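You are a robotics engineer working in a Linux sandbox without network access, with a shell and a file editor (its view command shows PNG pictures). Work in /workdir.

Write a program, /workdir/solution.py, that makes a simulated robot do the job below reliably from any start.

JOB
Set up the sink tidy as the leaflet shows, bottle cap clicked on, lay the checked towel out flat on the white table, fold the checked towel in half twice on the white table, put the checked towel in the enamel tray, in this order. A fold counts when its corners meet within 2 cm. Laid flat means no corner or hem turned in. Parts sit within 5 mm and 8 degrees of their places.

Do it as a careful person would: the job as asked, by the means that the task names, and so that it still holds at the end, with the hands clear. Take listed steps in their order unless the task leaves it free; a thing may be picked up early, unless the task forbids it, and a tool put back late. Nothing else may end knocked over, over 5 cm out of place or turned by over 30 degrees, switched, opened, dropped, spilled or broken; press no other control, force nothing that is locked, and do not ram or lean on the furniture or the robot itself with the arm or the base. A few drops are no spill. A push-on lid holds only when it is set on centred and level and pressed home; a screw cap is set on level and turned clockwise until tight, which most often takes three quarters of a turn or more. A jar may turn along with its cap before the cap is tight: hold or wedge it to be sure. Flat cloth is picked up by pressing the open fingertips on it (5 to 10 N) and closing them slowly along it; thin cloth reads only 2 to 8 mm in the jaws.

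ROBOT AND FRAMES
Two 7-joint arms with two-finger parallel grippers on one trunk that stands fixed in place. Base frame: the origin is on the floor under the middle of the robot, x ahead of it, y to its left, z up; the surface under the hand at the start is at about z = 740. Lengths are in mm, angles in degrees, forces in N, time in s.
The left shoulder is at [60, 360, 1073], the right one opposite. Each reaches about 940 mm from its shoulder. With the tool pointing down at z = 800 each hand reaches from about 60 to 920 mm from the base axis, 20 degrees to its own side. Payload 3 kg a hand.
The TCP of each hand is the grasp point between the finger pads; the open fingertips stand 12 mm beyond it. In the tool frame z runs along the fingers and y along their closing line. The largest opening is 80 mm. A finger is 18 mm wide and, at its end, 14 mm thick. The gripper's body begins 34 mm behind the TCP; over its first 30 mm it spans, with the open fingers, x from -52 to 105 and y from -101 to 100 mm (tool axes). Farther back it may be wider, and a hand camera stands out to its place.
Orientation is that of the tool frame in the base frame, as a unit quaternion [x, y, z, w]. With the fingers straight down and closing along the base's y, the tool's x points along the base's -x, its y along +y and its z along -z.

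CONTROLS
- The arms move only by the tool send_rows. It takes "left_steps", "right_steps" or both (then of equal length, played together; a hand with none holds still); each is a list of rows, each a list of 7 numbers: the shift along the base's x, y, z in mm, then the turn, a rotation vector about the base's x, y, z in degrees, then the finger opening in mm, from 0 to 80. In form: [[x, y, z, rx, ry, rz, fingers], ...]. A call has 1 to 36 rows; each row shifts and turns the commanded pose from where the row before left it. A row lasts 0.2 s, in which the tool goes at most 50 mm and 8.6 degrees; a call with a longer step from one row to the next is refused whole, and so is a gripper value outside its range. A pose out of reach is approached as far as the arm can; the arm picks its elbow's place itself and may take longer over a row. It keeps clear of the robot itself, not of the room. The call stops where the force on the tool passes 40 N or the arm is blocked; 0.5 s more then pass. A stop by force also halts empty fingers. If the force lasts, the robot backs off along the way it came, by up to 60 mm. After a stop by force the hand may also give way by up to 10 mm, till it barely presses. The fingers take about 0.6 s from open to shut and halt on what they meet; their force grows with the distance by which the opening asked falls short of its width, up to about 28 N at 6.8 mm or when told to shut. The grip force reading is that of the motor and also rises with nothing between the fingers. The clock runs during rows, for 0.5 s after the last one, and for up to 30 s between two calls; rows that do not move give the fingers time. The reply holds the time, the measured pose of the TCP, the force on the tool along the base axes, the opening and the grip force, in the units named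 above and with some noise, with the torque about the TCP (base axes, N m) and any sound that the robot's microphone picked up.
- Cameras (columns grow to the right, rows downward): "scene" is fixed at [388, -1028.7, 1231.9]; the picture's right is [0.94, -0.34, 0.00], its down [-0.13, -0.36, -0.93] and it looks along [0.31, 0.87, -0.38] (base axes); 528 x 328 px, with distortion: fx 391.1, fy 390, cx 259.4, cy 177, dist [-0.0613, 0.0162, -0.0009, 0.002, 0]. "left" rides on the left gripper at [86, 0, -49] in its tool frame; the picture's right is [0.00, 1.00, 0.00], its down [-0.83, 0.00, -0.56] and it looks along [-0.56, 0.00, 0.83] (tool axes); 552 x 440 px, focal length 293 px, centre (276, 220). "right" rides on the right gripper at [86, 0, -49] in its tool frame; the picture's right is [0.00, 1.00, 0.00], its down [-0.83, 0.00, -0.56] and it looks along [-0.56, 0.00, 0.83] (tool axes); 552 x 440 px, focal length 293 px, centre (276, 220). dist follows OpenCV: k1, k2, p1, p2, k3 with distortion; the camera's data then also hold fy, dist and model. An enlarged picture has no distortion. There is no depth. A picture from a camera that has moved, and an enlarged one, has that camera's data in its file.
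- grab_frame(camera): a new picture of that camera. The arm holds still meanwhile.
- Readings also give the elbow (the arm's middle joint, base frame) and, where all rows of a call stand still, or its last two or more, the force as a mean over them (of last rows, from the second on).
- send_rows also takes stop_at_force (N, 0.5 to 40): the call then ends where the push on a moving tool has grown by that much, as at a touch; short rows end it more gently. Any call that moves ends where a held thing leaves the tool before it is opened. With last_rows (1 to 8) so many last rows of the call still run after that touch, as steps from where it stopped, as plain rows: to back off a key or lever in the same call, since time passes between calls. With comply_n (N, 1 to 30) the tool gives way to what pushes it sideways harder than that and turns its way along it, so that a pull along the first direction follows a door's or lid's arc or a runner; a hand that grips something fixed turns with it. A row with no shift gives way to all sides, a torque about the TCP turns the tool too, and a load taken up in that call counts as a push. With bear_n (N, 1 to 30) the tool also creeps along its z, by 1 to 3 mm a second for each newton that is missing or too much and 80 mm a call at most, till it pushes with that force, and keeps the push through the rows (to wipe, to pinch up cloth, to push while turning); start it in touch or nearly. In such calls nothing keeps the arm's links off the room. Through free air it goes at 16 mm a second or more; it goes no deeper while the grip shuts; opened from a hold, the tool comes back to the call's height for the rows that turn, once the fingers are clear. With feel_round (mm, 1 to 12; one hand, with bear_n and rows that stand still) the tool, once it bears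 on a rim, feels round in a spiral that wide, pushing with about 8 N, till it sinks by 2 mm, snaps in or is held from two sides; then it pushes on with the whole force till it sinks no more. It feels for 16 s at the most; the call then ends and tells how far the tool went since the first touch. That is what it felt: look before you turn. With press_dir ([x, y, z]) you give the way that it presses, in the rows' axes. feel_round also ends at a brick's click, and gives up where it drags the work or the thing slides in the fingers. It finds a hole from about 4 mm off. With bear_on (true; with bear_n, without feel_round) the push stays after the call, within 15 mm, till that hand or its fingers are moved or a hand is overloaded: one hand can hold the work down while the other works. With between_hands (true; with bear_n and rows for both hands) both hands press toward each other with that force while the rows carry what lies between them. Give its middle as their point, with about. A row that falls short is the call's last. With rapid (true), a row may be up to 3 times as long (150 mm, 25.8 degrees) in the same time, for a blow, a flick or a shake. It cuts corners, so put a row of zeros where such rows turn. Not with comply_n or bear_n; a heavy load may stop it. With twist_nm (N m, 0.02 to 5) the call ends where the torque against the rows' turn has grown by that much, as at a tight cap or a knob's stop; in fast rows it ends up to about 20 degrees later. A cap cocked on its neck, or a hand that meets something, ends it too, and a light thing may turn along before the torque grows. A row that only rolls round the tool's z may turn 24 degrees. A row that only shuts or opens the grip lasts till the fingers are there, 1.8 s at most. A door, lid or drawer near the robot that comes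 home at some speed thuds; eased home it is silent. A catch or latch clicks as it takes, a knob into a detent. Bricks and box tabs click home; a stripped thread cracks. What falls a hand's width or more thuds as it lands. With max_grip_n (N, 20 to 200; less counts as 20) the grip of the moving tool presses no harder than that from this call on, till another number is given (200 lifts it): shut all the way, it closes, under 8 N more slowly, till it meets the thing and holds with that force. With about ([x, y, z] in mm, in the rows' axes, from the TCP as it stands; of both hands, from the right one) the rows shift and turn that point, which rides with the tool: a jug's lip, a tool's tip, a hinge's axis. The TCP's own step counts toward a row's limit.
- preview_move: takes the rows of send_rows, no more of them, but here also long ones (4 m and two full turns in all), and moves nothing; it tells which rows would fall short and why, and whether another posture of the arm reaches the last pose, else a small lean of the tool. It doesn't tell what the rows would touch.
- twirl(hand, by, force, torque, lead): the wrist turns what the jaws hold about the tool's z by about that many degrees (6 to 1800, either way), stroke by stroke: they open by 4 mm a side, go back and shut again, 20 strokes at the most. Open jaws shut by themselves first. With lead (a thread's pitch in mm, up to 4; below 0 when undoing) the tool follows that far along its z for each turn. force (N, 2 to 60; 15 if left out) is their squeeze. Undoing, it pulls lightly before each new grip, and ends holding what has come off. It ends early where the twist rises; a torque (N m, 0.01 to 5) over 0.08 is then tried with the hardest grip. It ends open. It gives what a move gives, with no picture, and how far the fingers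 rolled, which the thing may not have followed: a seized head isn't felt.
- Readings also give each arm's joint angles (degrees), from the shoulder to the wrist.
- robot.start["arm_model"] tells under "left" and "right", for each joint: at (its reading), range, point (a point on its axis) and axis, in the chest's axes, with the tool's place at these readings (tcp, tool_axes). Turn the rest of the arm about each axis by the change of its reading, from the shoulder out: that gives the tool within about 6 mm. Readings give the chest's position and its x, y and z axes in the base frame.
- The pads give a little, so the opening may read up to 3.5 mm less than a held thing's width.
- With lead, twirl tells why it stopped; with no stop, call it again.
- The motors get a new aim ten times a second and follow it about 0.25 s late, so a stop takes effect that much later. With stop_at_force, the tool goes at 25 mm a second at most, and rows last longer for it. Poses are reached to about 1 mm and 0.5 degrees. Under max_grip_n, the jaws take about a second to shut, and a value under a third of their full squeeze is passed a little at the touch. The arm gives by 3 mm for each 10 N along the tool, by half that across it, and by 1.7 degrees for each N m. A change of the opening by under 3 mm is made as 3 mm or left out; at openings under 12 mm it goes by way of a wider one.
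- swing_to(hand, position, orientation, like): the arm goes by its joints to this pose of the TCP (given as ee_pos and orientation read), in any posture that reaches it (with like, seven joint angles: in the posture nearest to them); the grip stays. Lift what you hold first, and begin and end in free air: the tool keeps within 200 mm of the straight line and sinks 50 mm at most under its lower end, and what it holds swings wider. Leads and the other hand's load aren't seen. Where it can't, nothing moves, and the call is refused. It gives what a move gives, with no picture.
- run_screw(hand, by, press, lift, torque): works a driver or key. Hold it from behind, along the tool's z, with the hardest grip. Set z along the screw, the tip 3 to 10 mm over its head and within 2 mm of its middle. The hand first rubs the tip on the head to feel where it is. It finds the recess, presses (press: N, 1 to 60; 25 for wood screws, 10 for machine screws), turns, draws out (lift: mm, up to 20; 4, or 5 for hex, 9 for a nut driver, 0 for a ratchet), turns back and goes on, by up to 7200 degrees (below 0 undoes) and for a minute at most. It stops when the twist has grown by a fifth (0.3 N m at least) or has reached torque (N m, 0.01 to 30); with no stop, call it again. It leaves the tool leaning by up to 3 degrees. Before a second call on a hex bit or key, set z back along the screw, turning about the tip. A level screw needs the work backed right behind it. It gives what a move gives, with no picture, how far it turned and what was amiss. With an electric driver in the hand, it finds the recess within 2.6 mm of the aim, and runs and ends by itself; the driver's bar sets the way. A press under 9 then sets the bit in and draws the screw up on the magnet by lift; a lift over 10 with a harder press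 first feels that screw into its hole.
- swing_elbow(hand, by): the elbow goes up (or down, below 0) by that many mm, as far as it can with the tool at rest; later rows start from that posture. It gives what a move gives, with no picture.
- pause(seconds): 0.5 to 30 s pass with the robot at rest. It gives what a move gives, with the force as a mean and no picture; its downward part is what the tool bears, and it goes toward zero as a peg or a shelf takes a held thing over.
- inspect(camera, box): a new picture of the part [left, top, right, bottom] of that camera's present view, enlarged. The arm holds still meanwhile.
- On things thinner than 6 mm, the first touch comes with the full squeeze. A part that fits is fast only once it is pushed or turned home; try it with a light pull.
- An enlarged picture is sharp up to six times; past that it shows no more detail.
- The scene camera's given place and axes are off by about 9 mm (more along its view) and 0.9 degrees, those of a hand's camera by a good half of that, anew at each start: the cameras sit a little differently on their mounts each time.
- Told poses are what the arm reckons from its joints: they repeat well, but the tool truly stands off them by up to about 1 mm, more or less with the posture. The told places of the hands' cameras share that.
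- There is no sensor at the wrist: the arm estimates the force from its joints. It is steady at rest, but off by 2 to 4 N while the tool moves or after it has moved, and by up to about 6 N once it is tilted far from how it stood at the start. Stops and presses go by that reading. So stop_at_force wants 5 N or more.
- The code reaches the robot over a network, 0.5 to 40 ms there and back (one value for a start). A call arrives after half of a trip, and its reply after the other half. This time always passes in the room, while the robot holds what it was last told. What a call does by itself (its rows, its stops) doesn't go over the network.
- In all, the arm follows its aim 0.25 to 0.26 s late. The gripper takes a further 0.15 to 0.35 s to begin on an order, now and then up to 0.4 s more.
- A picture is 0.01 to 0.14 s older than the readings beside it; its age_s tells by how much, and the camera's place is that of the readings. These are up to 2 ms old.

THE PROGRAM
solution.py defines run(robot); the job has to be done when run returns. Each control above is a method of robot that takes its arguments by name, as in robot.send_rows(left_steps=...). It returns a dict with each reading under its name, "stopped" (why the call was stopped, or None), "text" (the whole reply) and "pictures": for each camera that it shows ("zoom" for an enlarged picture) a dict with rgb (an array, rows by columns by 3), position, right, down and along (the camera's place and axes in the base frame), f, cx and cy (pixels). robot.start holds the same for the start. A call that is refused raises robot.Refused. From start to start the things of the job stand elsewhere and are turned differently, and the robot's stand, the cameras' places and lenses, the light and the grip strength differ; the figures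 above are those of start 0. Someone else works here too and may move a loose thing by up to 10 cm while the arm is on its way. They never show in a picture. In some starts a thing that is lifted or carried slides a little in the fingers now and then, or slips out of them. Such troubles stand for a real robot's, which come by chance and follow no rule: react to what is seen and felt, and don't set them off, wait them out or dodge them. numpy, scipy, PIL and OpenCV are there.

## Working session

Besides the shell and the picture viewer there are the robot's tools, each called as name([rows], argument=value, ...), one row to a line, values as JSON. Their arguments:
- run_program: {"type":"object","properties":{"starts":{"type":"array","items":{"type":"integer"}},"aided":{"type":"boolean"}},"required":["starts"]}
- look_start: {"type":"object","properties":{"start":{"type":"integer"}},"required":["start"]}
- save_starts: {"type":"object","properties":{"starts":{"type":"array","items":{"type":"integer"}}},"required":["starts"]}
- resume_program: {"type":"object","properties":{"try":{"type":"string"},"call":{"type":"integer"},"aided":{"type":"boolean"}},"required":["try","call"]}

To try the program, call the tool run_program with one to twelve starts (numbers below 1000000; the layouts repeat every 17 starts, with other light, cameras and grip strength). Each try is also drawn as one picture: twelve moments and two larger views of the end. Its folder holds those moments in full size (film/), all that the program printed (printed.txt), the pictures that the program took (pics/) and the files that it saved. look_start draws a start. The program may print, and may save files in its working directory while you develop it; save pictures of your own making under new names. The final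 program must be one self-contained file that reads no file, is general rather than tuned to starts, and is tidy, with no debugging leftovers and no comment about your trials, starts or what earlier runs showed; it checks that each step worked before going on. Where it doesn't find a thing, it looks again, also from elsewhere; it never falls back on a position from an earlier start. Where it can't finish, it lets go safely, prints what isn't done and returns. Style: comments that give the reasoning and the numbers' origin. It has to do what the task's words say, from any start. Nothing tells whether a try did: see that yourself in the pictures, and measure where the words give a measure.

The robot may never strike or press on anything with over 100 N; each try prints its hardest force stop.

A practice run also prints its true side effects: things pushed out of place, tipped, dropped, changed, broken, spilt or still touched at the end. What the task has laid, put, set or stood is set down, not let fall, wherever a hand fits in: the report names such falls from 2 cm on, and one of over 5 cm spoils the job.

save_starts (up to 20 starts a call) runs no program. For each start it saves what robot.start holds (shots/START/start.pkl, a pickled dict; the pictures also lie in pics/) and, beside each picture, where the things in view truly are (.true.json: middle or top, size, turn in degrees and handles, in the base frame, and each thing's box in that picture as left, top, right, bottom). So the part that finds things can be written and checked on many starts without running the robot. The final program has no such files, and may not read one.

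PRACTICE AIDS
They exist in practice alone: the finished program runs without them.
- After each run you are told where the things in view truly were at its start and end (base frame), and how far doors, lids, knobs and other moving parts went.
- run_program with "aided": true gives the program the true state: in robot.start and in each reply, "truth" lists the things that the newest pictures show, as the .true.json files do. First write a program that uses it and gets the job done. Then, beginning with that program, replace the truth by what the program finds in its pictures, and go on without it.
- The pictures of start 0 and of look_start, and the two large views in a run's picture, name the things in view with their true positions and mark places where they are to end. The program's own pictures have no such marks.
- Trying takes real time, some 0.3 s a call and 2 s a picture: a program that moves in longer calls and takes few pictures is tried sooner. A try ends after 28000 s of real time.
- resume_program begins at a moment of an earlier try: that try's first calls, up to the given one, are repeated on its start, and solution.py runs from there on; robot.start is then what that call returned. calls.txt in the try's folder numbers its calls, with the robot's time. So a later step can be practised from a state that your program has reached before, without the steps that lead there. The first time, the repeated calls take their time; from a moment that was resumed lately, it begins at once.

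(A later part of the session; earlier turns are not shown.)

run_program(starts=[113,114,115,116,117,118,119,120,121,122,123,124])

```text
start 113: the program ran to its end; ended at 570 s after 277 calls; force stops 0; side effects: none; picture: runs/076_start113/film.png
truly, at the start (base frame, mm): sink tidy middle [556.0, -380.0, 756.0], turned -90.0 degrees; dish sponge middle [619.0, -236.0, 769.0], turned 80.0 degrees; brush cup middle [526.0, -233.0, 773.0], turned -110.0 degrees; pot brush middle [516.0, -545.0, 790.0], turned 99.0 degrees; soap bottle middle [441.0, -412.0, 797.0], turned 74.0 degrees; bottle cap middle [587.0, -508.0, 753.0], turned -112.0 degrees; checked towel middle [628.0, 12.0, 753.0], its own corners [[480.0, -111.0, 741.0], [805.0, -85.0, 741.0], [780.0, 127.0, 742.0], [449.0, 109.0, 741.0]], 40% lying open; white table top [725.0, 20.0, 740.0], turned 90.0 degrees; towel tray top [669.0, 431.0, 744.0], turned -73.0 degrees; sink tidy leaflet middle [900.0, -331.0, 873.0], turned -83.0 degrees; enamel tray middle [669.0, 431.0, 754.0], turned -73.0 degrees
truly, at the end (base frame, mm): sink tidy middle [557.0, -380.0, 756.0], turned -89.0 degrees; dish sponge middle [593.0, -379.0, 775.0], turned -90.0 degrees; brush cup middle [540.0, -342.0, 779.0], turned -129.0 degrees; pot brush middle [541.0, -342.0, 800.0], turned 130.0 degrees; soap bottle middle [542.0, -419.0, 803.0], turned -90.0 degrees; bottle cap middle [542.0, -419.0, 860.0], turned 158.0 degrees; checked towel middle [681.0, 439.0, 748.0], its own corners [[536.0, 483.0, 747.0], [542.0, 487.0, 745.0], [540.0, 482.0, 753.0], [542.0, 485.0, 751.0]], 26% lying open; white table top [725.0, 20.0, 740.0], turned 90.0 degrees; towel tray top [673.0, 432.0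, 744.0], turned -73.0 degrees; enamel tray middle [673.0, 432.0, 754.0], turned -73.0 degrees

start 114: the program ran to its end; ended at 637 s after 300 calls; force stops 0; side effects: none; picture: runs/076_start114/film.png
truly, at the start (base frame, mm): sink tidy middle [569.0, -488.0, 756.0], turned 111.0 degrees; dish sponge middle [574.0, -193.0, 769.0], turned 39.0 degrees; brush cup middle [502.0, -340.0, 773.0], turned 87.0 degrees; pot brush middle [410.0, -201.0, 790.0], turned -48.0 degrees; soap bottle middle [622.0, -300.0, 797.0], turned -16.0 degrees; bottle cap middle [409.0, -362.0, 753.0], turned 29.0 degrees; checked towel middle [635.0, 89.0, 753.0], its own corners [[447.0, 47.0, 741.0], [748.0, -78.0, 741.0], [820.0, 126.0, 743.0], [520.0, 257.0, 741.0]], 40% lying open; white table top [725.0, 20.0, 740.0], turned 90.0 degrees; towel tray top [602.0, 428.0, 744.0], turned -72.0 degrees
truly, at the end (base frame, mm): sink tidy middle [570.0, -488.0, 756.0], turned 111.0 degrees; dish sponge middle [536.0, -501.0, 775.0], turned 111.0 degrees; brush cup middle [599.0, -519.0, 779.0], turned 93.0 degrees; pot brush middle [597.0, -519.0, 800.0], turned -88.0 degrees; soap bottle middle [570.0, -446.0, 803.0], turned 110.0 degrees; bottle cap middle [570.0, -446.0, 860.0], turned 18.0 degrees; checked towel middle [609.0, 438.0, 748.0], its own corners [[467.0, 479.0, 747.0], [468.0, 480.0, 745.0], [471.0, 494.0, 753.0], [468.0, 484.0, 748.0]], 27% lying open; white table top [725.0, 20.0, 740.0], turned 90.0 degrees; towel tray top [602.0, 429.0, 744.0], turned -72.0 degrees; enamel tray middle [602.0, 429.0, 754.0], turned -72.0 degrees

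start 115: the program ran to its end; ended at 525 s after 274 calls; force stops 2, the hardest at 40 N; side effects: none; picture: runs/076_start115/film.png
truly, at the start (base frame, mm): sink tidy middle [422.0, -391.0, 756.0], turned -86.0 degrees; dish sponge middle [533.0, -274.0, 769.0], turned -12.0 degrees; brush cup middle [565.0, -406.0, 773.0], turned 86.0 degrees; pot brush middle [330.0, -244.0, 790.0], turned -163.0 degrees; soap bottle middle [418.0, -130.0, 797.0], turned 108.0 degrees; bottle cap middle [294.0, -412.0, 753.0], turned -125.0 degrees; checked towel middle [533.0, 78.0, 753.0], its own corners [[353.0, 10.0, 741.0], [668.0, -71.0, 741.0], [711.0, 141.0, 742.0], [395.0, 227.0, 741.0]], 39% lying open; white table top [625.0, 70.0, 740.0], turned 90.0 degrees; towel tray top [565.0, 404.0, 744.0], turned -69.0 degrees; enamel tray middle [565.0, 404.0, 754.0], turned -69.0 degrees; sink tidy leaflet middle [820.0, -266.0, 873.0], turned -98.0 degrees
truly, at the end (base frame, mm): sink tidy middle [422.0, -391.0, 756.0], turned -86.0 degrees; dish sponge middle [459.0, -388.0, 775.0], turned -86.0 degrees; brush cup middle [403.0, -353.0, 779.0], turned 90.0 degrees; pot brush middle [404.0, -354.0, 800.0], turned 170.0 degrees; soap bottle middle [409.0, -431.0, 803.0], turned -84.0 degrees; bottle cap middle [409.0, -431.0, 860.0], turned -131.0 degrees; checked towel middle [571.0, 408.0, 747.0], its own corners [[428.0, 445.0, 747.0], [434.0, 446.0, 745.0], [428.0, 444.0, 750.0], [420.0, 445.0, 750.0]], 27% lying open; white table top [625.0, 70.0, 740.0], turned 90.0 degrees; towel tray top [567.0, 405.0, 744.0], turned -69.0 degrees; enamel tray middle [567.0, 405.0, 754.0], turned -69.0 degrees; sink tidy leaflet middle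 [820.0, -266.0, 873.0], turned -98.0 degrees

start 116: the program ran to its end; ended at 569 s after 275 calls; force stops 0; side effects: none; picture: runs/076_start116/film.png
truly, at the start (base frame, mm): sink tidy middle [651.0, -427.0, 756.0], turned 88.0 degrees; dish sponge middle [656.0, -252.0, 769.0], turned -161.0 degrees; brush cup middle [525.0, -396.0, 773.0], turned -123.0 degrees; pot brush middle [445.0, -340.0, 790.0], turned 96.0 degrees; soap bottle middle [630.0, -565.0, 797.0], turned -135.0 degrees; bottle cap middle [550.0, -255.0, 753.0], turned -83.0 degrees; checked towel middle [630.0, 1.0, 753.0], its own corners [[511.0, -150.0, 741.0], [823.0, -58.0, 741.0], [753.0, 145.0, 742.0], [435.0, 59.0, 741.0]], 40% lying open; white table top [725.0, -30.0, 740.0], turned 90.0 degrees; towel tray top [629.0, 381.0, 744.0], turned -83.0 degrees; enamel tray middle [629.0, 381.0, 754.0], turned -83.0 degrees
truly, at the end (base frame, mm): sink tidy middle [651.0, -427.0, 756.0], turned 88.0 degrees; dish sponge middle [614.0, -425.0, 775.0], turned 88.0 degrees; brush cup middle [665.0, -467.0, 779.0], turned -115.0 degrees; pot brush middle [664.0, -466.0, 800.0], turned 84.0 degrees; soap bottle middle [669.0, -388.0, 803.0], turned 87.0 degrees; bottle cap middle [669.0, -388.0, 860.0], turned -102.0 degrees; checked towel middle [637.0, 380.0, 748.0], its own corners [[499.0, 437.0, 746.0], [504.0, 441.0, 746.0], [502.0, 441.0, 750.0], [504.0, 443.0, 749.0]], 26% lying open; white table top [725.0, -30.0, 740.0], turned 90.0 degrees; towel tray top [630.0, 382.0, 744.0], turned -83.0 degrees; enamel tray middle [630.0, 382.0, 754.0], turned -83.0 degrees

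start 117: the program ran to its end; ended at 711 s after 341 calls; force stops 0; side effects: none; picture: runs/076_start117/film.png
truly, at the start (base frame, mm): sink tidy middle [461.0, -420.0, 756.0], turned -55.0 degrees; dish sponge middle [648.0, -460.0, 769.0], turned 70.0 degrees; brush cup middle [460.0, -197.0, 773.0], turned -39.0 degrees; pot brush middle [680.0, -267.0, 790.0], turned 75.0 degrees; soap bottle middle [770.0, -428.0, 797.0], turned -33.0 degrees; bottle cap middle [616.0, -208.0, 753.0], turned 78.0 degrees; checked towel middle [589.0, 123.0, 753.0], its own corners [[475.0, -31.0, 741.0], [784.0, 72.0, 741.0], [708.0, 271.0, 743.0], [391.0, 177.0, 741.0]], 39% lying open; white table top [725.0, 70.0, 740.0], turned 90.0 degrees; towel tray top [685.0, 453.0, 744.0], turned -88.0 degrees; enamel tray middle [685.0, 453.0, 754.0], turned -88.0 degrees; sink tidy leaflet middle [963.0, -159.0, 873.0], turned -86.0 degrees
truly, at the end (base frame, mm): sink tidy middle [461.0, -420.0, 756.0], turned -55.0 degrees; dish sponge middle [490.0, -401.0, 775.0], turned -55.0 degrees; brush cup middle [427.0, -398.0, 779.0], turned -73.0 degrees; pot brush middle [426.0, -398.0, 800.0], turned 59.0 degrees; soap bottle middle [471.0, -461.0, 803.0], turned -57.0 degrees; bottle cap middle [471.0, -461.0, 860.0], turned 50.0 degrees; checked towel middle [680.0, 466.0, 749.0], its own corners [[551.0, 537.0, 746.0], [552.0, 540.0, 745.0], [575.0, 545.0, 748.0], [557.0, 540.0, 749.0]], 26% lying open; white table top [725.0, 70.0, 740.0], turned 90.0 degrees; towel tray top [682.0, 453.0, 744.0], turned -88.0 degrees; enamel tray middle [682.0, 453.0, 754.0], turned -88.0 degrees

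start 118: the program ran to its end; ended at 571 s after 278 calls; force stops 1, the hardest at 40 N; side effects: none; picture: runs/076_start118/film.png
truly, at the start (base frame, mm): sink tidy middle [671.0, -328.0, 756.0], turned -47.0 degrees; dish sponge middle [568.0, -133.0, 769.0], turned 110.0 degrees; brush cup middle [370.0, -210.0, 773.0], turned -44.0 degrees; pot brush middle [488.0, -375.0, 790.0], turned 40.0 degrees; soap bottle middle [521.0, -234.0, 797.0], turned 51.0 degrees; bottle cap middle [484.0, -457.0, 753.0], turned 135.0 degrees; checked towel middle [516.0, 81.0, 750.0], its own corners [[394.0, -72.0, 741.0], [709.0, 12.0, 741.0], [646.0, 216.0, 741.0], [323.0, 137.0, 741.0]], 44% lying open; white table top [675.0, 70.0, 740.0], turned 90.0 degrees; towel tray top [510.0, 395.0, 744.0], turned -101.0 degrees; enamel tray middle [510.0, 395.0, 754.0], turned -101.0 degrees
truly, at the end (base frame, mm): sink tidy middle [671.0, -328.0, 756.0], turned -47.0 degrees; dish sponge middle [697.0, -302.0, 775.0], turned -47.0 degrees; brush cup middle [632.0, -311.0, 779.0], turned -61.0 degrees; pot brush middle [631.0, -311.0, 800.0], turned 54.0 degrees; soap bottle middle [686.0, -367.0, 803.0], turned -46.0 degrees; bottle cap middle [686.0, -367.0, 860.0], turned 149.0 degrees; checked towel middle [508.0, 392.0, 748.0], its own corners [[615.0, 289.0, 746.0], [610.0, 288.0, 745.0], [604.0, 292.0, 754.0], [608.0, 291.0, 748.0]], 27% lying open; white table top [675.0, 70.0, 740.0], turned 90.0 degrees; towel tray top [506.0, 397.0, 744.0], turned -101.0 degrees; enamel tray middle [506.0, 397.0, 754.0], turned -101.0 degrees

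start 119: the program ran to its end; ended at 866 s after 418 calls; force stops 3, the hardest at 43 N; side effects: none; picture: runs/076_start119/film.png
truly, at the start (base frame, mm): sink tidy middle [501.0, -283.0, 756.0], turned 154.0 degrees; dish sponge middle [700.0, -323.0, 769.0], turned -46.0 degrees; brush cup middle [405.0, -141.0, 773.0], turned -103.0 degrees; pot brush middle [437.0, -440.0, 790.0], turned 97.0 degrees; soap bottle middle [525.0, -425.0, 797.0], turned -146.0 degrees; bottle cap middle [484.0, -151.0, 753.0], turned 22.0 degrees; checked towel middle [544.0, 117.0, 753.0], its own corners [[408.0, -19.0, 741.0], [729.0, 38.0, 741.0], [683.0, 244.0, 741.0], [356.0, 197.0, 741.0]], 39% lying open; white table top [675.0, 70.0, 740.0], turned 90.0 degrees; towel tray top [580.0, 491.0, 744.0], turned -74.0 degrees; enamel tray middle [580.0, 491.0, 754.0], turned -74.0 degrees; sink tidy leaflet middle [865.0, -259.0, 873.0], turned -86.0 degrees
truly, at the end (base frame, mm): sink tidy middle [501.0, -283.0, 756.0], turned 154.0 degrees; dish sponge middle [484.0, -315.0, 775.0], turned 154.0 degrees; brush cup middle [543.0, -285.0, 779.0], turned -129.0 degrees; pot brush middle [542.0, -285.0, 800.0], turned 122.0 degrees; soap bottle middle [474.0, -252.0, 803.0], turned 156.0 degrees; bottle cap middle [474.0, -252.0, 860.0], turned 126.0 degrees; checked towel middle [597.0, 209.0, 745.0], its own corners [[649.0, 506.0, 742.0], [490.0, 250.0, 741.0], [613.0, 0.0, 741.0], [371.0, 152.0, 749.0]], 52% lying open; white table top [675.0, 70.0, 740.0], turned 90.0 degrees; towel tray top [578.0, 701.0, 744.0], turned -74.0 degrees; enamel tray middle [578.0, 701.0, 754.0], turned -74.0 degrees
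Not done: folding it twice, putting it in the tray; the towel does not lie flat.

start 120: the program ran to its end; ended at 602 s after 304 calls; force stops 0; side effects: none; picture: runs/076_start120/film.png
truly, at the start (base frame, mm): sink tidy middle [646.0, -353.0, 756.0], turned 104.0 degrees; dish sponge middle [804.0, -208.0, 769.0], turned 76.0 degrees; brush cup middle [484.0, -126.0, 773.0], turned 142.0 degrees; pot brush middle [471.0, -431.0, 790.0], turned -110.0 degrees; soap bottle middle [797.0, -317.0, 797.0], turned 29.0 degrees; bottle cap middle [691.0, -201.0, 753.0], turned 121.0 degrees; checked towel middle [659.0, 128.0, 753.0], its own corners [[506.0, 11.0, 741.0], [832.0, 25.0, 741.0], [812.0, 240.0, 743.0], [484.0, 232.0, 741.0]], 39% lying open; white table top [775.0, 70.0, 740.0], turned 90.0 degrees; towel tray top [650.0, 488.0, 744.0], turned -78.0 degrees; enamel tray middle [650.0, 488.0, 754.0], turned -78.0 degrees
truly, at the end (base frame, mm): sink tidy middle [646.0, -353.0, 756.0], turned 104.0 degrees; dish sponge middle [611.0, -364.0, 775.0], turned 103.0 degrees; brush cup middle [671.0, -388.0, 779.0], turned 116.0 degrees; pot brush middle [670.0, -388.0, 800.0], turned -107.0 degrees; soap bottle middle [652.0, -313.0, 803.0], turned 108.0 degrees; bottle cap middle [652.0, -313.0, 860.0], turned 115.0 degrees; checked towel middle [656.0, 485.0, 748.0], its own corners [[517.0, 539.0, 747.0], [520.0, 542.0, 745.0], [521.0, 537.0, 750.0], [512.0, 536.0, 749.0]], 27% lying open; white table top [775.0, 70.0, 740.0], turned 90.0 degrees; towel tray top [653.0, 488.0, 744.0], turned -78.0 degrees; enamel tray middle [653.0, 488.0, 754.0], turned -78.0 degrees

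start 121: the program ran to its end; ended at 909 s after 412 calls; force stops 0; side effects: none; picture: runs/076_start121/film.png
truly, at the start (base frame, mm): sink tidy middle [609.0, -203.0, 756.0], turned 89.0 degrees; dish sponge middle [761.0, -268.0, 769.0], turned 138.0 degrees; brush cup middle [544.0, -384.0, 773.0], turned -134.0 degrees; pot brush middle [626.0, -448.0, 790.0], turned -7.0 degrees; soap bottle middle [770.0, -157.0, 797.0], turned -179.0 degrees; bottle cap middle [458.0, -405.0, 753.0], turned -19.0 degrees; checked towel middle [654.0, 69.0, 753.0], its own corners [[467.0, 23.0, 741.0], [771.0, -95.0, 741.0], [839.0, 110.0, 742.0], [535.0, 234.0, 741.0]], 40% lying open; white table top [775.0, 70.0, 740.0], turned 90.0 degrees; towel tray top [747.0, 500.0, 744.0], turned -79.0 degrees; enamel tray middle [747.0, 500.0, 754.0], turned -79.0 degrees; sink tidy leaflet middle [956.0, -187.0, 873.0], turned -90.0 degrees
truly, at the end (base frame, mm): sink tidy middle [609.0, -203.0, 756.0], turned 89.0 degrees; dish sponge middle [571.0, -201.0, 775.0], turned 89.0 degrees; brush cup middle [624.0, -242.0, 779.0], turned -115.0 degrees; pot brush middle [624.0, -243.0, 800.0], turned 10.0 degrees; soap bottle middle [625.0, -164.0, 803.0], turned 90.0 degrees; bottle cap middle [625.0, -164.0, 860.0], turned 0.0 degrees; checked towel middle [749.0, 505.0, 748.0], its own corners [[609.0, 558.0, 746.0], [615.0, 563.0, 745.0], [611.0, 565.0, 753.0], [612.0, 562.0, 747.0]], 26% lying open; white table top [775.0, 70.0, 740.0], turned 90.0 degrees; towel tray top [748.0, 501.0, 744.0], turned -79.0 degrees; enamel tray middle [748.0, 501.0, 754.0], turned -79.0 degrees

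start 122: the program ran to its end; ended at 920 s after 427 calls; force stops 0; side effects: none; picture: runs/076_start122/film.png
truly, at the start (base frame, mm): sink tidy middle [547.0, -189.0, 756.0], turned -180.0 degrees; dish sponge middle [768.0, -227.0, 769.0], turned 130.0 degrees; brush cup middle [463.0, -427.0, 773.0], turned 123.0 degrees; pot brush middle [809.0, -451.0, 790.0], turned 165.0 degrees; soap bottle middle [595.0, -325.0, 797.0], turned 81.0 degrees; bottle cap middle [475.0, -540.0, 753.0], turned -65.0 degrees; checked towel middle [700.0, 41.0, 753.0], its own corners [[542.0, -69.0, 741.0], [868.0, -70.0, 741.0], [861.0, 142.0, 743.0], [530.0, 152.0, 741.0]], 39% lying open; white table top [775.0, 20.0, 740.0], turned 90.0 degrees; towel tray top [684.0, 377.0, 744.0], turned -90.0 degrees; enamel tray middle [684.0, 377.0, 754.0], turned -90.0 degrees
truly, at the end (base frame, mm): sink tidy middle [547.0, -189.0, 756.0], turned -180.0 degrees; dish sponge middle [547.0, -225.0, 775.0], turned -179.0 degrees; brush cup middle [587.0, -173.0, 779.0], turned 163.0 degrees; pot brush middle [586.0, -173.0, 800.0], turned -175.0 degrees; soap bottle middle [508.0, -173.0, 803.0], turned -179.0 degrees; bottle cap middle [508.0, -173.0, 860.0], turned -14.0 degrees; checked towel middle [706.0, 385.0, 748.0], its own corners [[584.0, 475.0, 747.0], [589.0, 478.0, 745.0], [588.0, 465.0, 751.0], [585.0, 453.0, 748.0]], 26% lying open; white table top [775.0, 20.0, 740.0], turned 90.0 degrees; towel tray top [686.0, 376.0, 744.0], turned -90.0 degrees; enamel tray middle [686.0, 376.0, 754.0], turned -90.0 degrees

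start 123: the program ran to its end; ended at 537 s after 275 calls; force stops 0; side effects: none; picture: runs/076_start123/film.png
truly, at the start (base frame, mm): sink tidy middle [568.0, -382.0, 756.0], turned -89.0 degrees; dish sponge middle [447.0, -419.0, 769.0], turned 113.0 degrees; brush cup middle [608.0, -208.0, 773.0], turned 59.0 degrees; pot brush middle [591.0, -505.0, 790.0], turned 111.0 degrees; soap bottle middle [777.0, -445.0, 797.0], turned -57.0 degrees; bottle cap middle [786.0, -341.0, 753.0], turned 35.0 degrees; checked towel middle [617.0, 6.0, 753.0], its own corners [[466.0, -114.0, 741.0], [791.0, -97.0, 741.0], [768.0, 119.0, 743.0], [440.0, 108.0, 741.0]], 40% lying open; white table top [775.0, 20.0, 740.0], turned 90.0 degrees; towel tray top [621.0, 330.0, 744.0], turned -92.0 degrees; enamel tray middle [621.0, 330.0, 754.0], turned -92.0 degrees
truly, at the end (base frame, mm): sink tidy middle [568.0, -382.0, 756.0], turned -88.0 degrees; dish sponge middle [604.0, -380.0, 775.0], turned -88.0 degrees; brush cup middle [551.0, -343.0, 779.0], turned 50.0 degrees; pot brush middle [552.0, -343.0, 800.0], turned 132.0 degrees; soap bottle middle [552.0, -421.0, 803.0], turned -89.0 degrees; bottle cap middle [552.0, -421.0, 860.0], turned 27.0 degrees; checked towel middle [607.0, 324.0, 748.0], its own corners [[721.0, 228.0, 747.0], [718.0, 227.0, 745.0], [719.0, 228.0, 751.0], [720.0, 226.0, 749.0]], 26% lying open; white table top [775.0, 20.0, 740.0], turned 90.0 degrees; towel tray top [621.0, 331.0, 744.0], turned -92.0 degrees; enamel tray middle [621.0, 331.0, 754.0], turned -92.0 degrees

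start 124: the program ran to its end; ended at 904 s after 415 calls; force stops 0; side effects: none; picture: runs/076_start124/film.png
truly, at the start (base frame, mm): sink tidy middle [578.0, -408.0, 756.0], turned -125.0 degrees; dish sponge middle [714.0, -125.0, 769.0], turned -77.0 degrees; brush cup middle [398.0, -261.0, 773.0], turned -160.0 degrees; pot brush middle [499.0, -164.0, 790.0], turned -48.0 degrees; soap bottle middle [594.0, -224.0, 797.0], turned 150.0 degrees; bottle cap middle [346.0, -396.0, 753.0], turned 93.0 degrees; checked towel middle [568.0, 117.0, 753.0], its own corners [[387.0, 52.0, 741.0], [702.0, -34.0, 741.0], [747.0, 177.0, 747.0], [433.0, 268.0, 741.0]], 39% lying open; white table top [675.0, 70.0, 740.0], turned 90.0 degrees; towel tray top [567.0, 452.0, 744.0], turned -97.0 degrees; enamel tray middle [567.0, 452.0, 754.0], turned -97.0 degrees; sink tidy leaflet middle [869.0, -265.0, 873.0], turned -87.0 degrees
truly, at the end (base frame, mm): sink tidy middle [578.0, -408.0, 756.0], turned -125.0 degrees; dish sponge middle [609.0, -427.0, 775.0], turned -125.0 degrees; brush cup middle [587.0, -366.0, 779.0], turned 155.0 degrees; pot brush middle [587.0, -366.0, 800.0], turned -54.0 degrees; soap bottle middle [542.0, -430.0, 803.0], turned -127.0 degrees; bottle cap middle [542.0, -430.0, 860.0], turned 81.0 degrees; checked towel middle [558.0, 446.0, 748.0], its own corners [[664.0, 344.0, 747.0], [662.0, 344.0, 745.0], [663.0, 343.0, 751.0], [666.0, 340.0, 748.0]], 27% lying open; white table top [675.0, 70.0, 740.0], turned 90.0 degrees; towel tray top [562.0, 452.0, 744.0], turned -97.0 degrees; enamel tray middle [562.0, 452.0, 754.0], turned -97.0 degrees
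```

```bash
cd /workdir && cat dev/pk.py && cat dev/png.py && for s in 117 119 121 122 124; do echo $s; ls runs/076_start$s/pics/*.png | xargs -n1 basename | tr '\n' ' '; echo; done; head -c 600 runs/076_start117/calls.txt
```

```text
import sys,glob,pickle,cv2,numpy as np,os
# usage: pk.py cols scale glob...
cols=int(sys.argv[1]); sc=float(sys.argv[2]); ims=[]
for g in sys.argv[3:]:
  for f in sorted(glob.glob(g)):
    im=pickle.load(open(f,'rb'))['pic']['rgb'][:,:,::-1] if f.endswith('pkl') else cv2.imread(f)
    c=np.zeros((440,552,3),np.uint8); h,w=min(440,im.shape[0]),min(552,im.shape[1]); c[:h,:w]=im[:h,:w]
    c=cv2.resize(c,None,fx=sc,fy=sc,interpolation=cv2.INTER_AREA if sc<1 else cv2.INTER_CUBIC)
    cv2.putText(c,f.split('/')[1][4:]+' '+os.path.basename(f)[:-4],(5,14),0,0.45,(0,255,255),1); ims.append(c)
while len(ims)%cols: ims.append(ims[0]*0)
cv2.imwrite('tmp/a.png',np.vstack([np.hstack(ims[i:i+cols]) for i in range(0,len(ims),cols)]))
import sys, json, cv2, numpy as np, glob, os
sys.path.insert(0,'/workdir')
import importlib, solution as S
def view(f, opening=80, mount=np.zeros(6)):
    p=json.load(open(f[:-4]+'.json')); p['rgb']=cv2.imread(f)[:,:,::-1].copy()
    return S.View(p, opening, mount)
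def plan(v, lo, hi, sc=1.5, h=2):
    xs=np.arange(hi[0],lo[0],-1/sc); ys=np.arange(hi[1],lo[1],-1/sc)
    X,Y=np.meshgrid(xs,ys,indexing='ij'); px=v.project(np.dstack([X,Y,np.full(X.shape,740.+h)])).astype(np.float32)
    return cv2.remap(v.rgb[:,:,::-1].astype(np.uint8),px[...,0],px[...,1],cv2.INTER_CUBIC)
def sides(c):
    k=np.array([c.corner(*s) for s in ((-1,-1),(1,-1),(1,1),(-1,1))]); return np.linalg.norm(k-np.roll(k,-1,0),axis=1).round()
def calib(run, hand, name, guess):
    fs=sorted(glob.glob(f'{run}/pics/*_{hand}.png'))[1:9]
    vs=[view(f) for f in fs]; mount=np.zeros(6)
    place,_=S.fit(name,guess,vs[4:],{},(0,1,3),(16,9,4,2.5,2),mount)
    for v in vs: v.correct(mount)
    place,met=S.fit(name,place,vs,{},(0,1,3),(9,4,2.5,2,2),mount)
    return place,mount,met
117
000_left.png 000_right.png 000_scene.png 002_left.png 003_right.png 005_left.png 006_right.png 009_left.png 010_right.png 012_left.png 013_right.png 016_right.png 018_right.png 021_right.png 023_right.png 026_left.png 028_left.png 032_left.png 034_left.png 037_right.png 045_right.png 055_right.png 058_right.png 060_right.png 063_right.png 065_right.png 074_right.png 082_right.png 085_right.png 093_right.png 102_right.png 104_right.png 107_right.png 109_right.png 120_right.png 122_right.png 125_right.png 127_right.png 131_right.png 133_right.png 136_right.png 138_right.png 142_right.png 145_right.png 147_right.png 150_right.png 152_right.png 158_right.png 166_right.png 168_right.png 170_right.png 174_right.png 176_right.png 181_right.png 190_right.png 192_left.png 200_left.png 203_left.png 212_left.png 220_left.png 222_left.png 246_left.png 255_left.png 257_left.png 268_left.png 285_left.png 288_right.png 295_right.png 313_left.png 317_left.png 324_left.png 337_left.png 348_left.png 359_left.png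 370_left.png 374_left.png 381_left.png 384_left.png 
119
000_left.png 000_right.png 000_scene.png 002_left.png 003_right.png 005_left.png 006_right.png 009_left.png 010_right.png 012_left.png 013_right.png 016_right.png 018_right.png 021_right.png 023_right.png 026_left.png 028_left.png 031_left.png 033_left.png 037_right.png 046_right.png 057_right.png 060_right.png 062_right.png 065_right.png 067_right.png 076_right.png 084_right.png 086_right.png 095_right.png 103_right.png 106_right.png 108_right.png 116_right.png 124_right.png 127_right.png 129_right.png 132_right.png 135_right.png 138_right.png 145_right.png 154_right.png 158_left.png 165_left.png 168_left.png 178_left.png 214_left.png 222_left.png 224_left.png 233_left.png 248_left.png 251_right.png 258_right.png 277_left.png 285_left.png 310_left.png 318_left.png 341_left.png 349_left.png 394_left.png 401_left.png 420_left.png 444_left.png 465_left.png 
121
000_left.png 000_right.png 000_scene.png 002_left.png 003_right.png 005_left.png 006_right.png 009_left.png 010_right.png 012_left.png 013_right.png 016_right.png 018_right.png 021_right.png 024_right.png 027_left.png 029_left.png 033_left.png 036_left.png 040_right.png 046_right.png 073_right.png 075_right.png 078_right.png 080_right.png 083_right.png 090_right.png 097_right.png 099_right.png 111_right.png 113_right.png 116_right.png 118_right.png 120_right.png 123_right.png 126_right.png 128_right.png 132_right.png 146_right.png 149_right.png 151_right.png 154_right.png 156_right.png 159_right.png 175_right.png 179_right.png 181_right.png 184_right.png 186_right.png 188_right.png 191_right.png 198_right.png 203_right.png 206_right.png 208_right.png 211_right.png 213_right.png 215_right.png 227_right.png 229_right.png 233_right.png 235_right.png 237_right.png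 240_right.png 243_right.png 245_right.png 248_right.png 250_right.png 253_right.png 256_right.png 258_right.png 260_right.png 266_right.png 274_right.png 276_right.png 278_right.png 280_right.png 283_right.png 286_right.png 293_right.png 301_right.png 304_left.png 312_left.png 315_left.png 326_left.png 334_left.png 357_left.png 365_left.png 374_left.png 389_left.png 391_right.png 396_right.png 413_left.png 415_left.png 422_left.png 434_left.png 444_left.png 447_left.png 455_left.png 458_left.png 
122
000_left.png 000_right.png 000_scene.png 002_left.png 003_right.png 005_left.png 006_right.png 009_left.png 010_right.png 012_left.png 013_right.png 016_right.png 018_right.png 021_right.png 023_right.png 026_left.png 028_left.png 031_left.png 034_left.png 037_right.png 045_right.png 055_right.png 058_right.png 060_right.png 063_right.png 066_right.png 074_right.png 083_right.png 085_right.png 094_right.png 102_right.png 105_right.png 107_right.png 109_right.png 112_right.png 119_right.png 126_right.png 129_right.png 131_right.png 139_right.png 148_right.png 151_left.png 158_left.png 162_left.png 173_left.png 184_left.png 215_left.png 225_left.png 236_left.png 247_left.png 258_left.png 267_left.png 269_left.png 291_left.png 302_left.png 312_left.png 323_left.png 325_left.png 334_left.png 343_left.png 363_left.png 373_left.png 384_left.png 398_left.png 401_right.png 408_right.png 425_left.png 438_left.png 440_left.png 447_left.png 461_left.png 464_left.png 471_left.png 474_left.png 
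124
000_left.png 000_right.png 000_scene.png 002_left.png 003_right.png 005_left.png 006_right.png 009_left.png 010_right.png 012_left.png 013_right.png 016_right.png 018_right.png 021_right.png 023_right.png 026_left.png 028_left.png 031_left.png 033_left.png 036_right.png 049_right.png 052_right.png 054_right.png 057_right.png 059_right.png 063_right.png 066_right.png 068_right.png 072_right.png 075_right.png 077_right.png 081_right.png 084_right.png 086_right.png 090_right.png 093_right.png 101_right.png 110_right.png 112_right.png 114_right.png 116_right.png 119_right.png 126_right.png 134_right.png 136_right.png 144_right.png 152_right.png 154_right.png 156_right.png 164_right.png 171_right.png 174_right.png 176_right.png 178_right.png 180_right.png 183_right.png 188_right.png 209_right.png 212_left.png 219_left.png 222_left.png 233_left.png 256_left.png 266_left.png 277_left.png 286_left.png 298_left.png 325_left.png 335_left.png 346_left.png 349_left.png 359_left.png 361_left.png 370_left.png 385_left.png 387_right.png 393_right.png 413_left.png 415_left.png 422_left.png 436_left.png 446_left.png 449_left.png 456_left.png 458_left.png 
1 2.3 s send_rows
2 2.4 s grab_frame
3 2.4 s grab_frame
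4 4.7 s send_rows
5 4.8 s grab_frame
6 4.8 s grab_frame
7 7.7 s send_rows
8 7.7 s grab_frame
9 7.8 s grab_frame
10 12.3 s send_rows
11 12.3 s grab_frame
12 12.4 s grab_frame
13 15.4 s send_rows
14 15.4 s grab_frame
15 18.8 s send_rows
16 18.8 s grab_frame
17 22.1 s send_rows
18 22.2 s grab_frame
19 25.5 s send_rows
20 25.5 s grab_frame
21 29.9 s send_rows
22 29.9 s grab_frame
23 33.3 s send_rows
24 33.3 s grab_frame
25 36.6 s send_rows
26 38.2 s swing_to
27 38.2 s grab_frame
28 41.6 s send_rows
29 41.6 s grab_frame
30 57.2 s send_rows
31 
```

View /workdir/runs/076_start119/film.png

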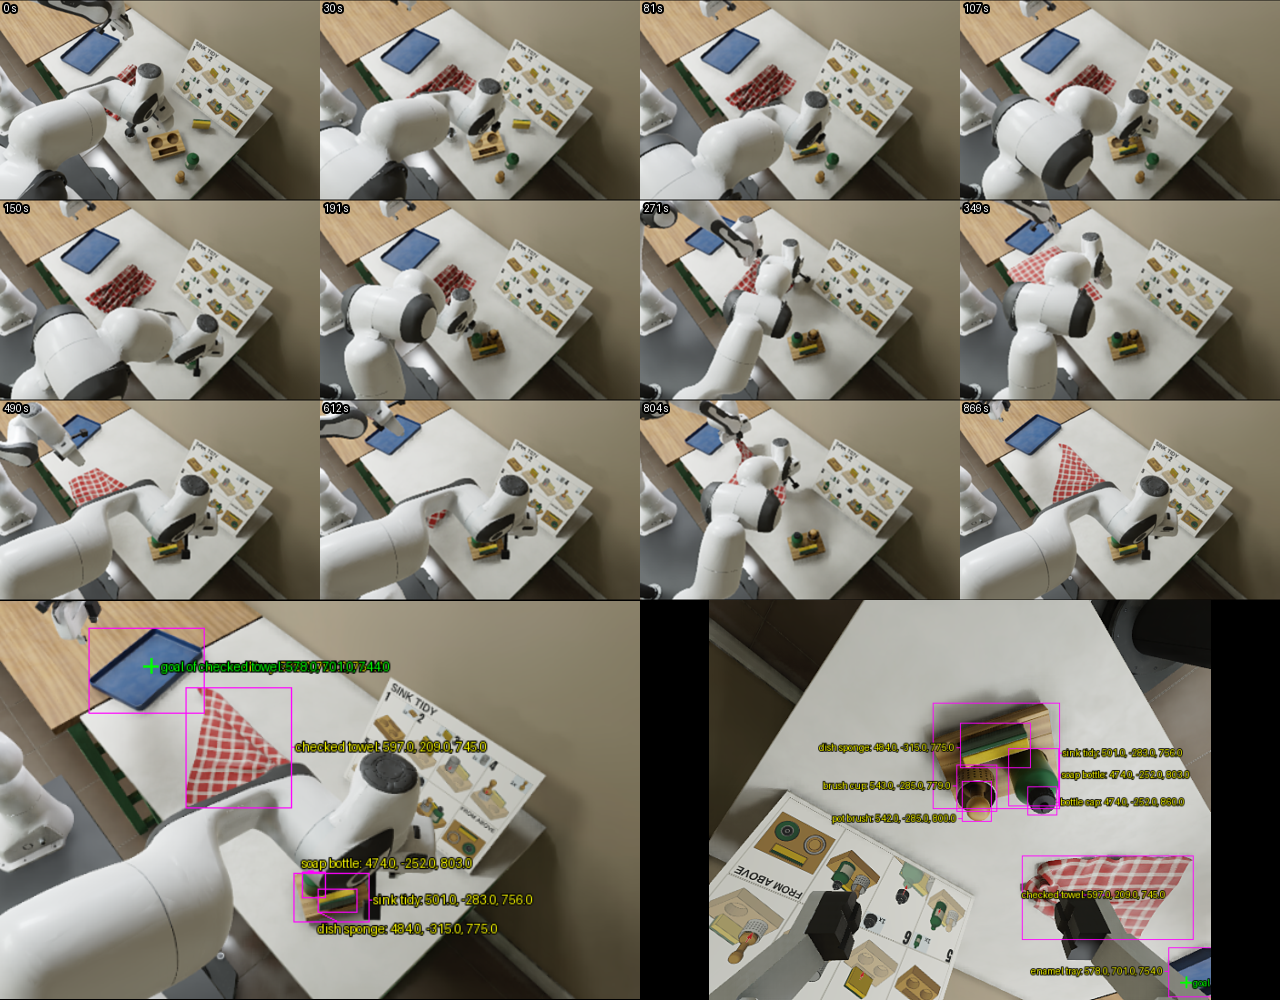

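```bash
cd /workdir && R=runs/076_start119/pics; python3 dev/pk.py 4 0.62 $R/2{14,22,24,33,48}_left.png $R/2{51,58}_right.png $R/{277,285,310,318,341,349,394,401,420}_left.png && cp tmp/a.png tmp/a119.png; R=runs/076_start117/pics; python3 dev/pk.py 4 0.62 $R/285_left.png $R/{288,295}_right.png $R/3{13,17,24,37,48,59,70,74,84}_left.png && cp tmp/a.png tmp/a117.png;  R=runs/076_start122/pics; python3 dev/pk.py 4 0.62 $R/{384,398}_left.png $R/4{01,08}_right.png $R/4{25,38,40,47,61,64,71,74}_left.png && cp tmp/a.png tmp/a122.png; cat runs/076_start119/printed.txt; grep -n "stop" runs/076_start119/calls.txt | head
```

```text
Not done: folding it twice, putting it in the tray; the towel does not lie flat.
```

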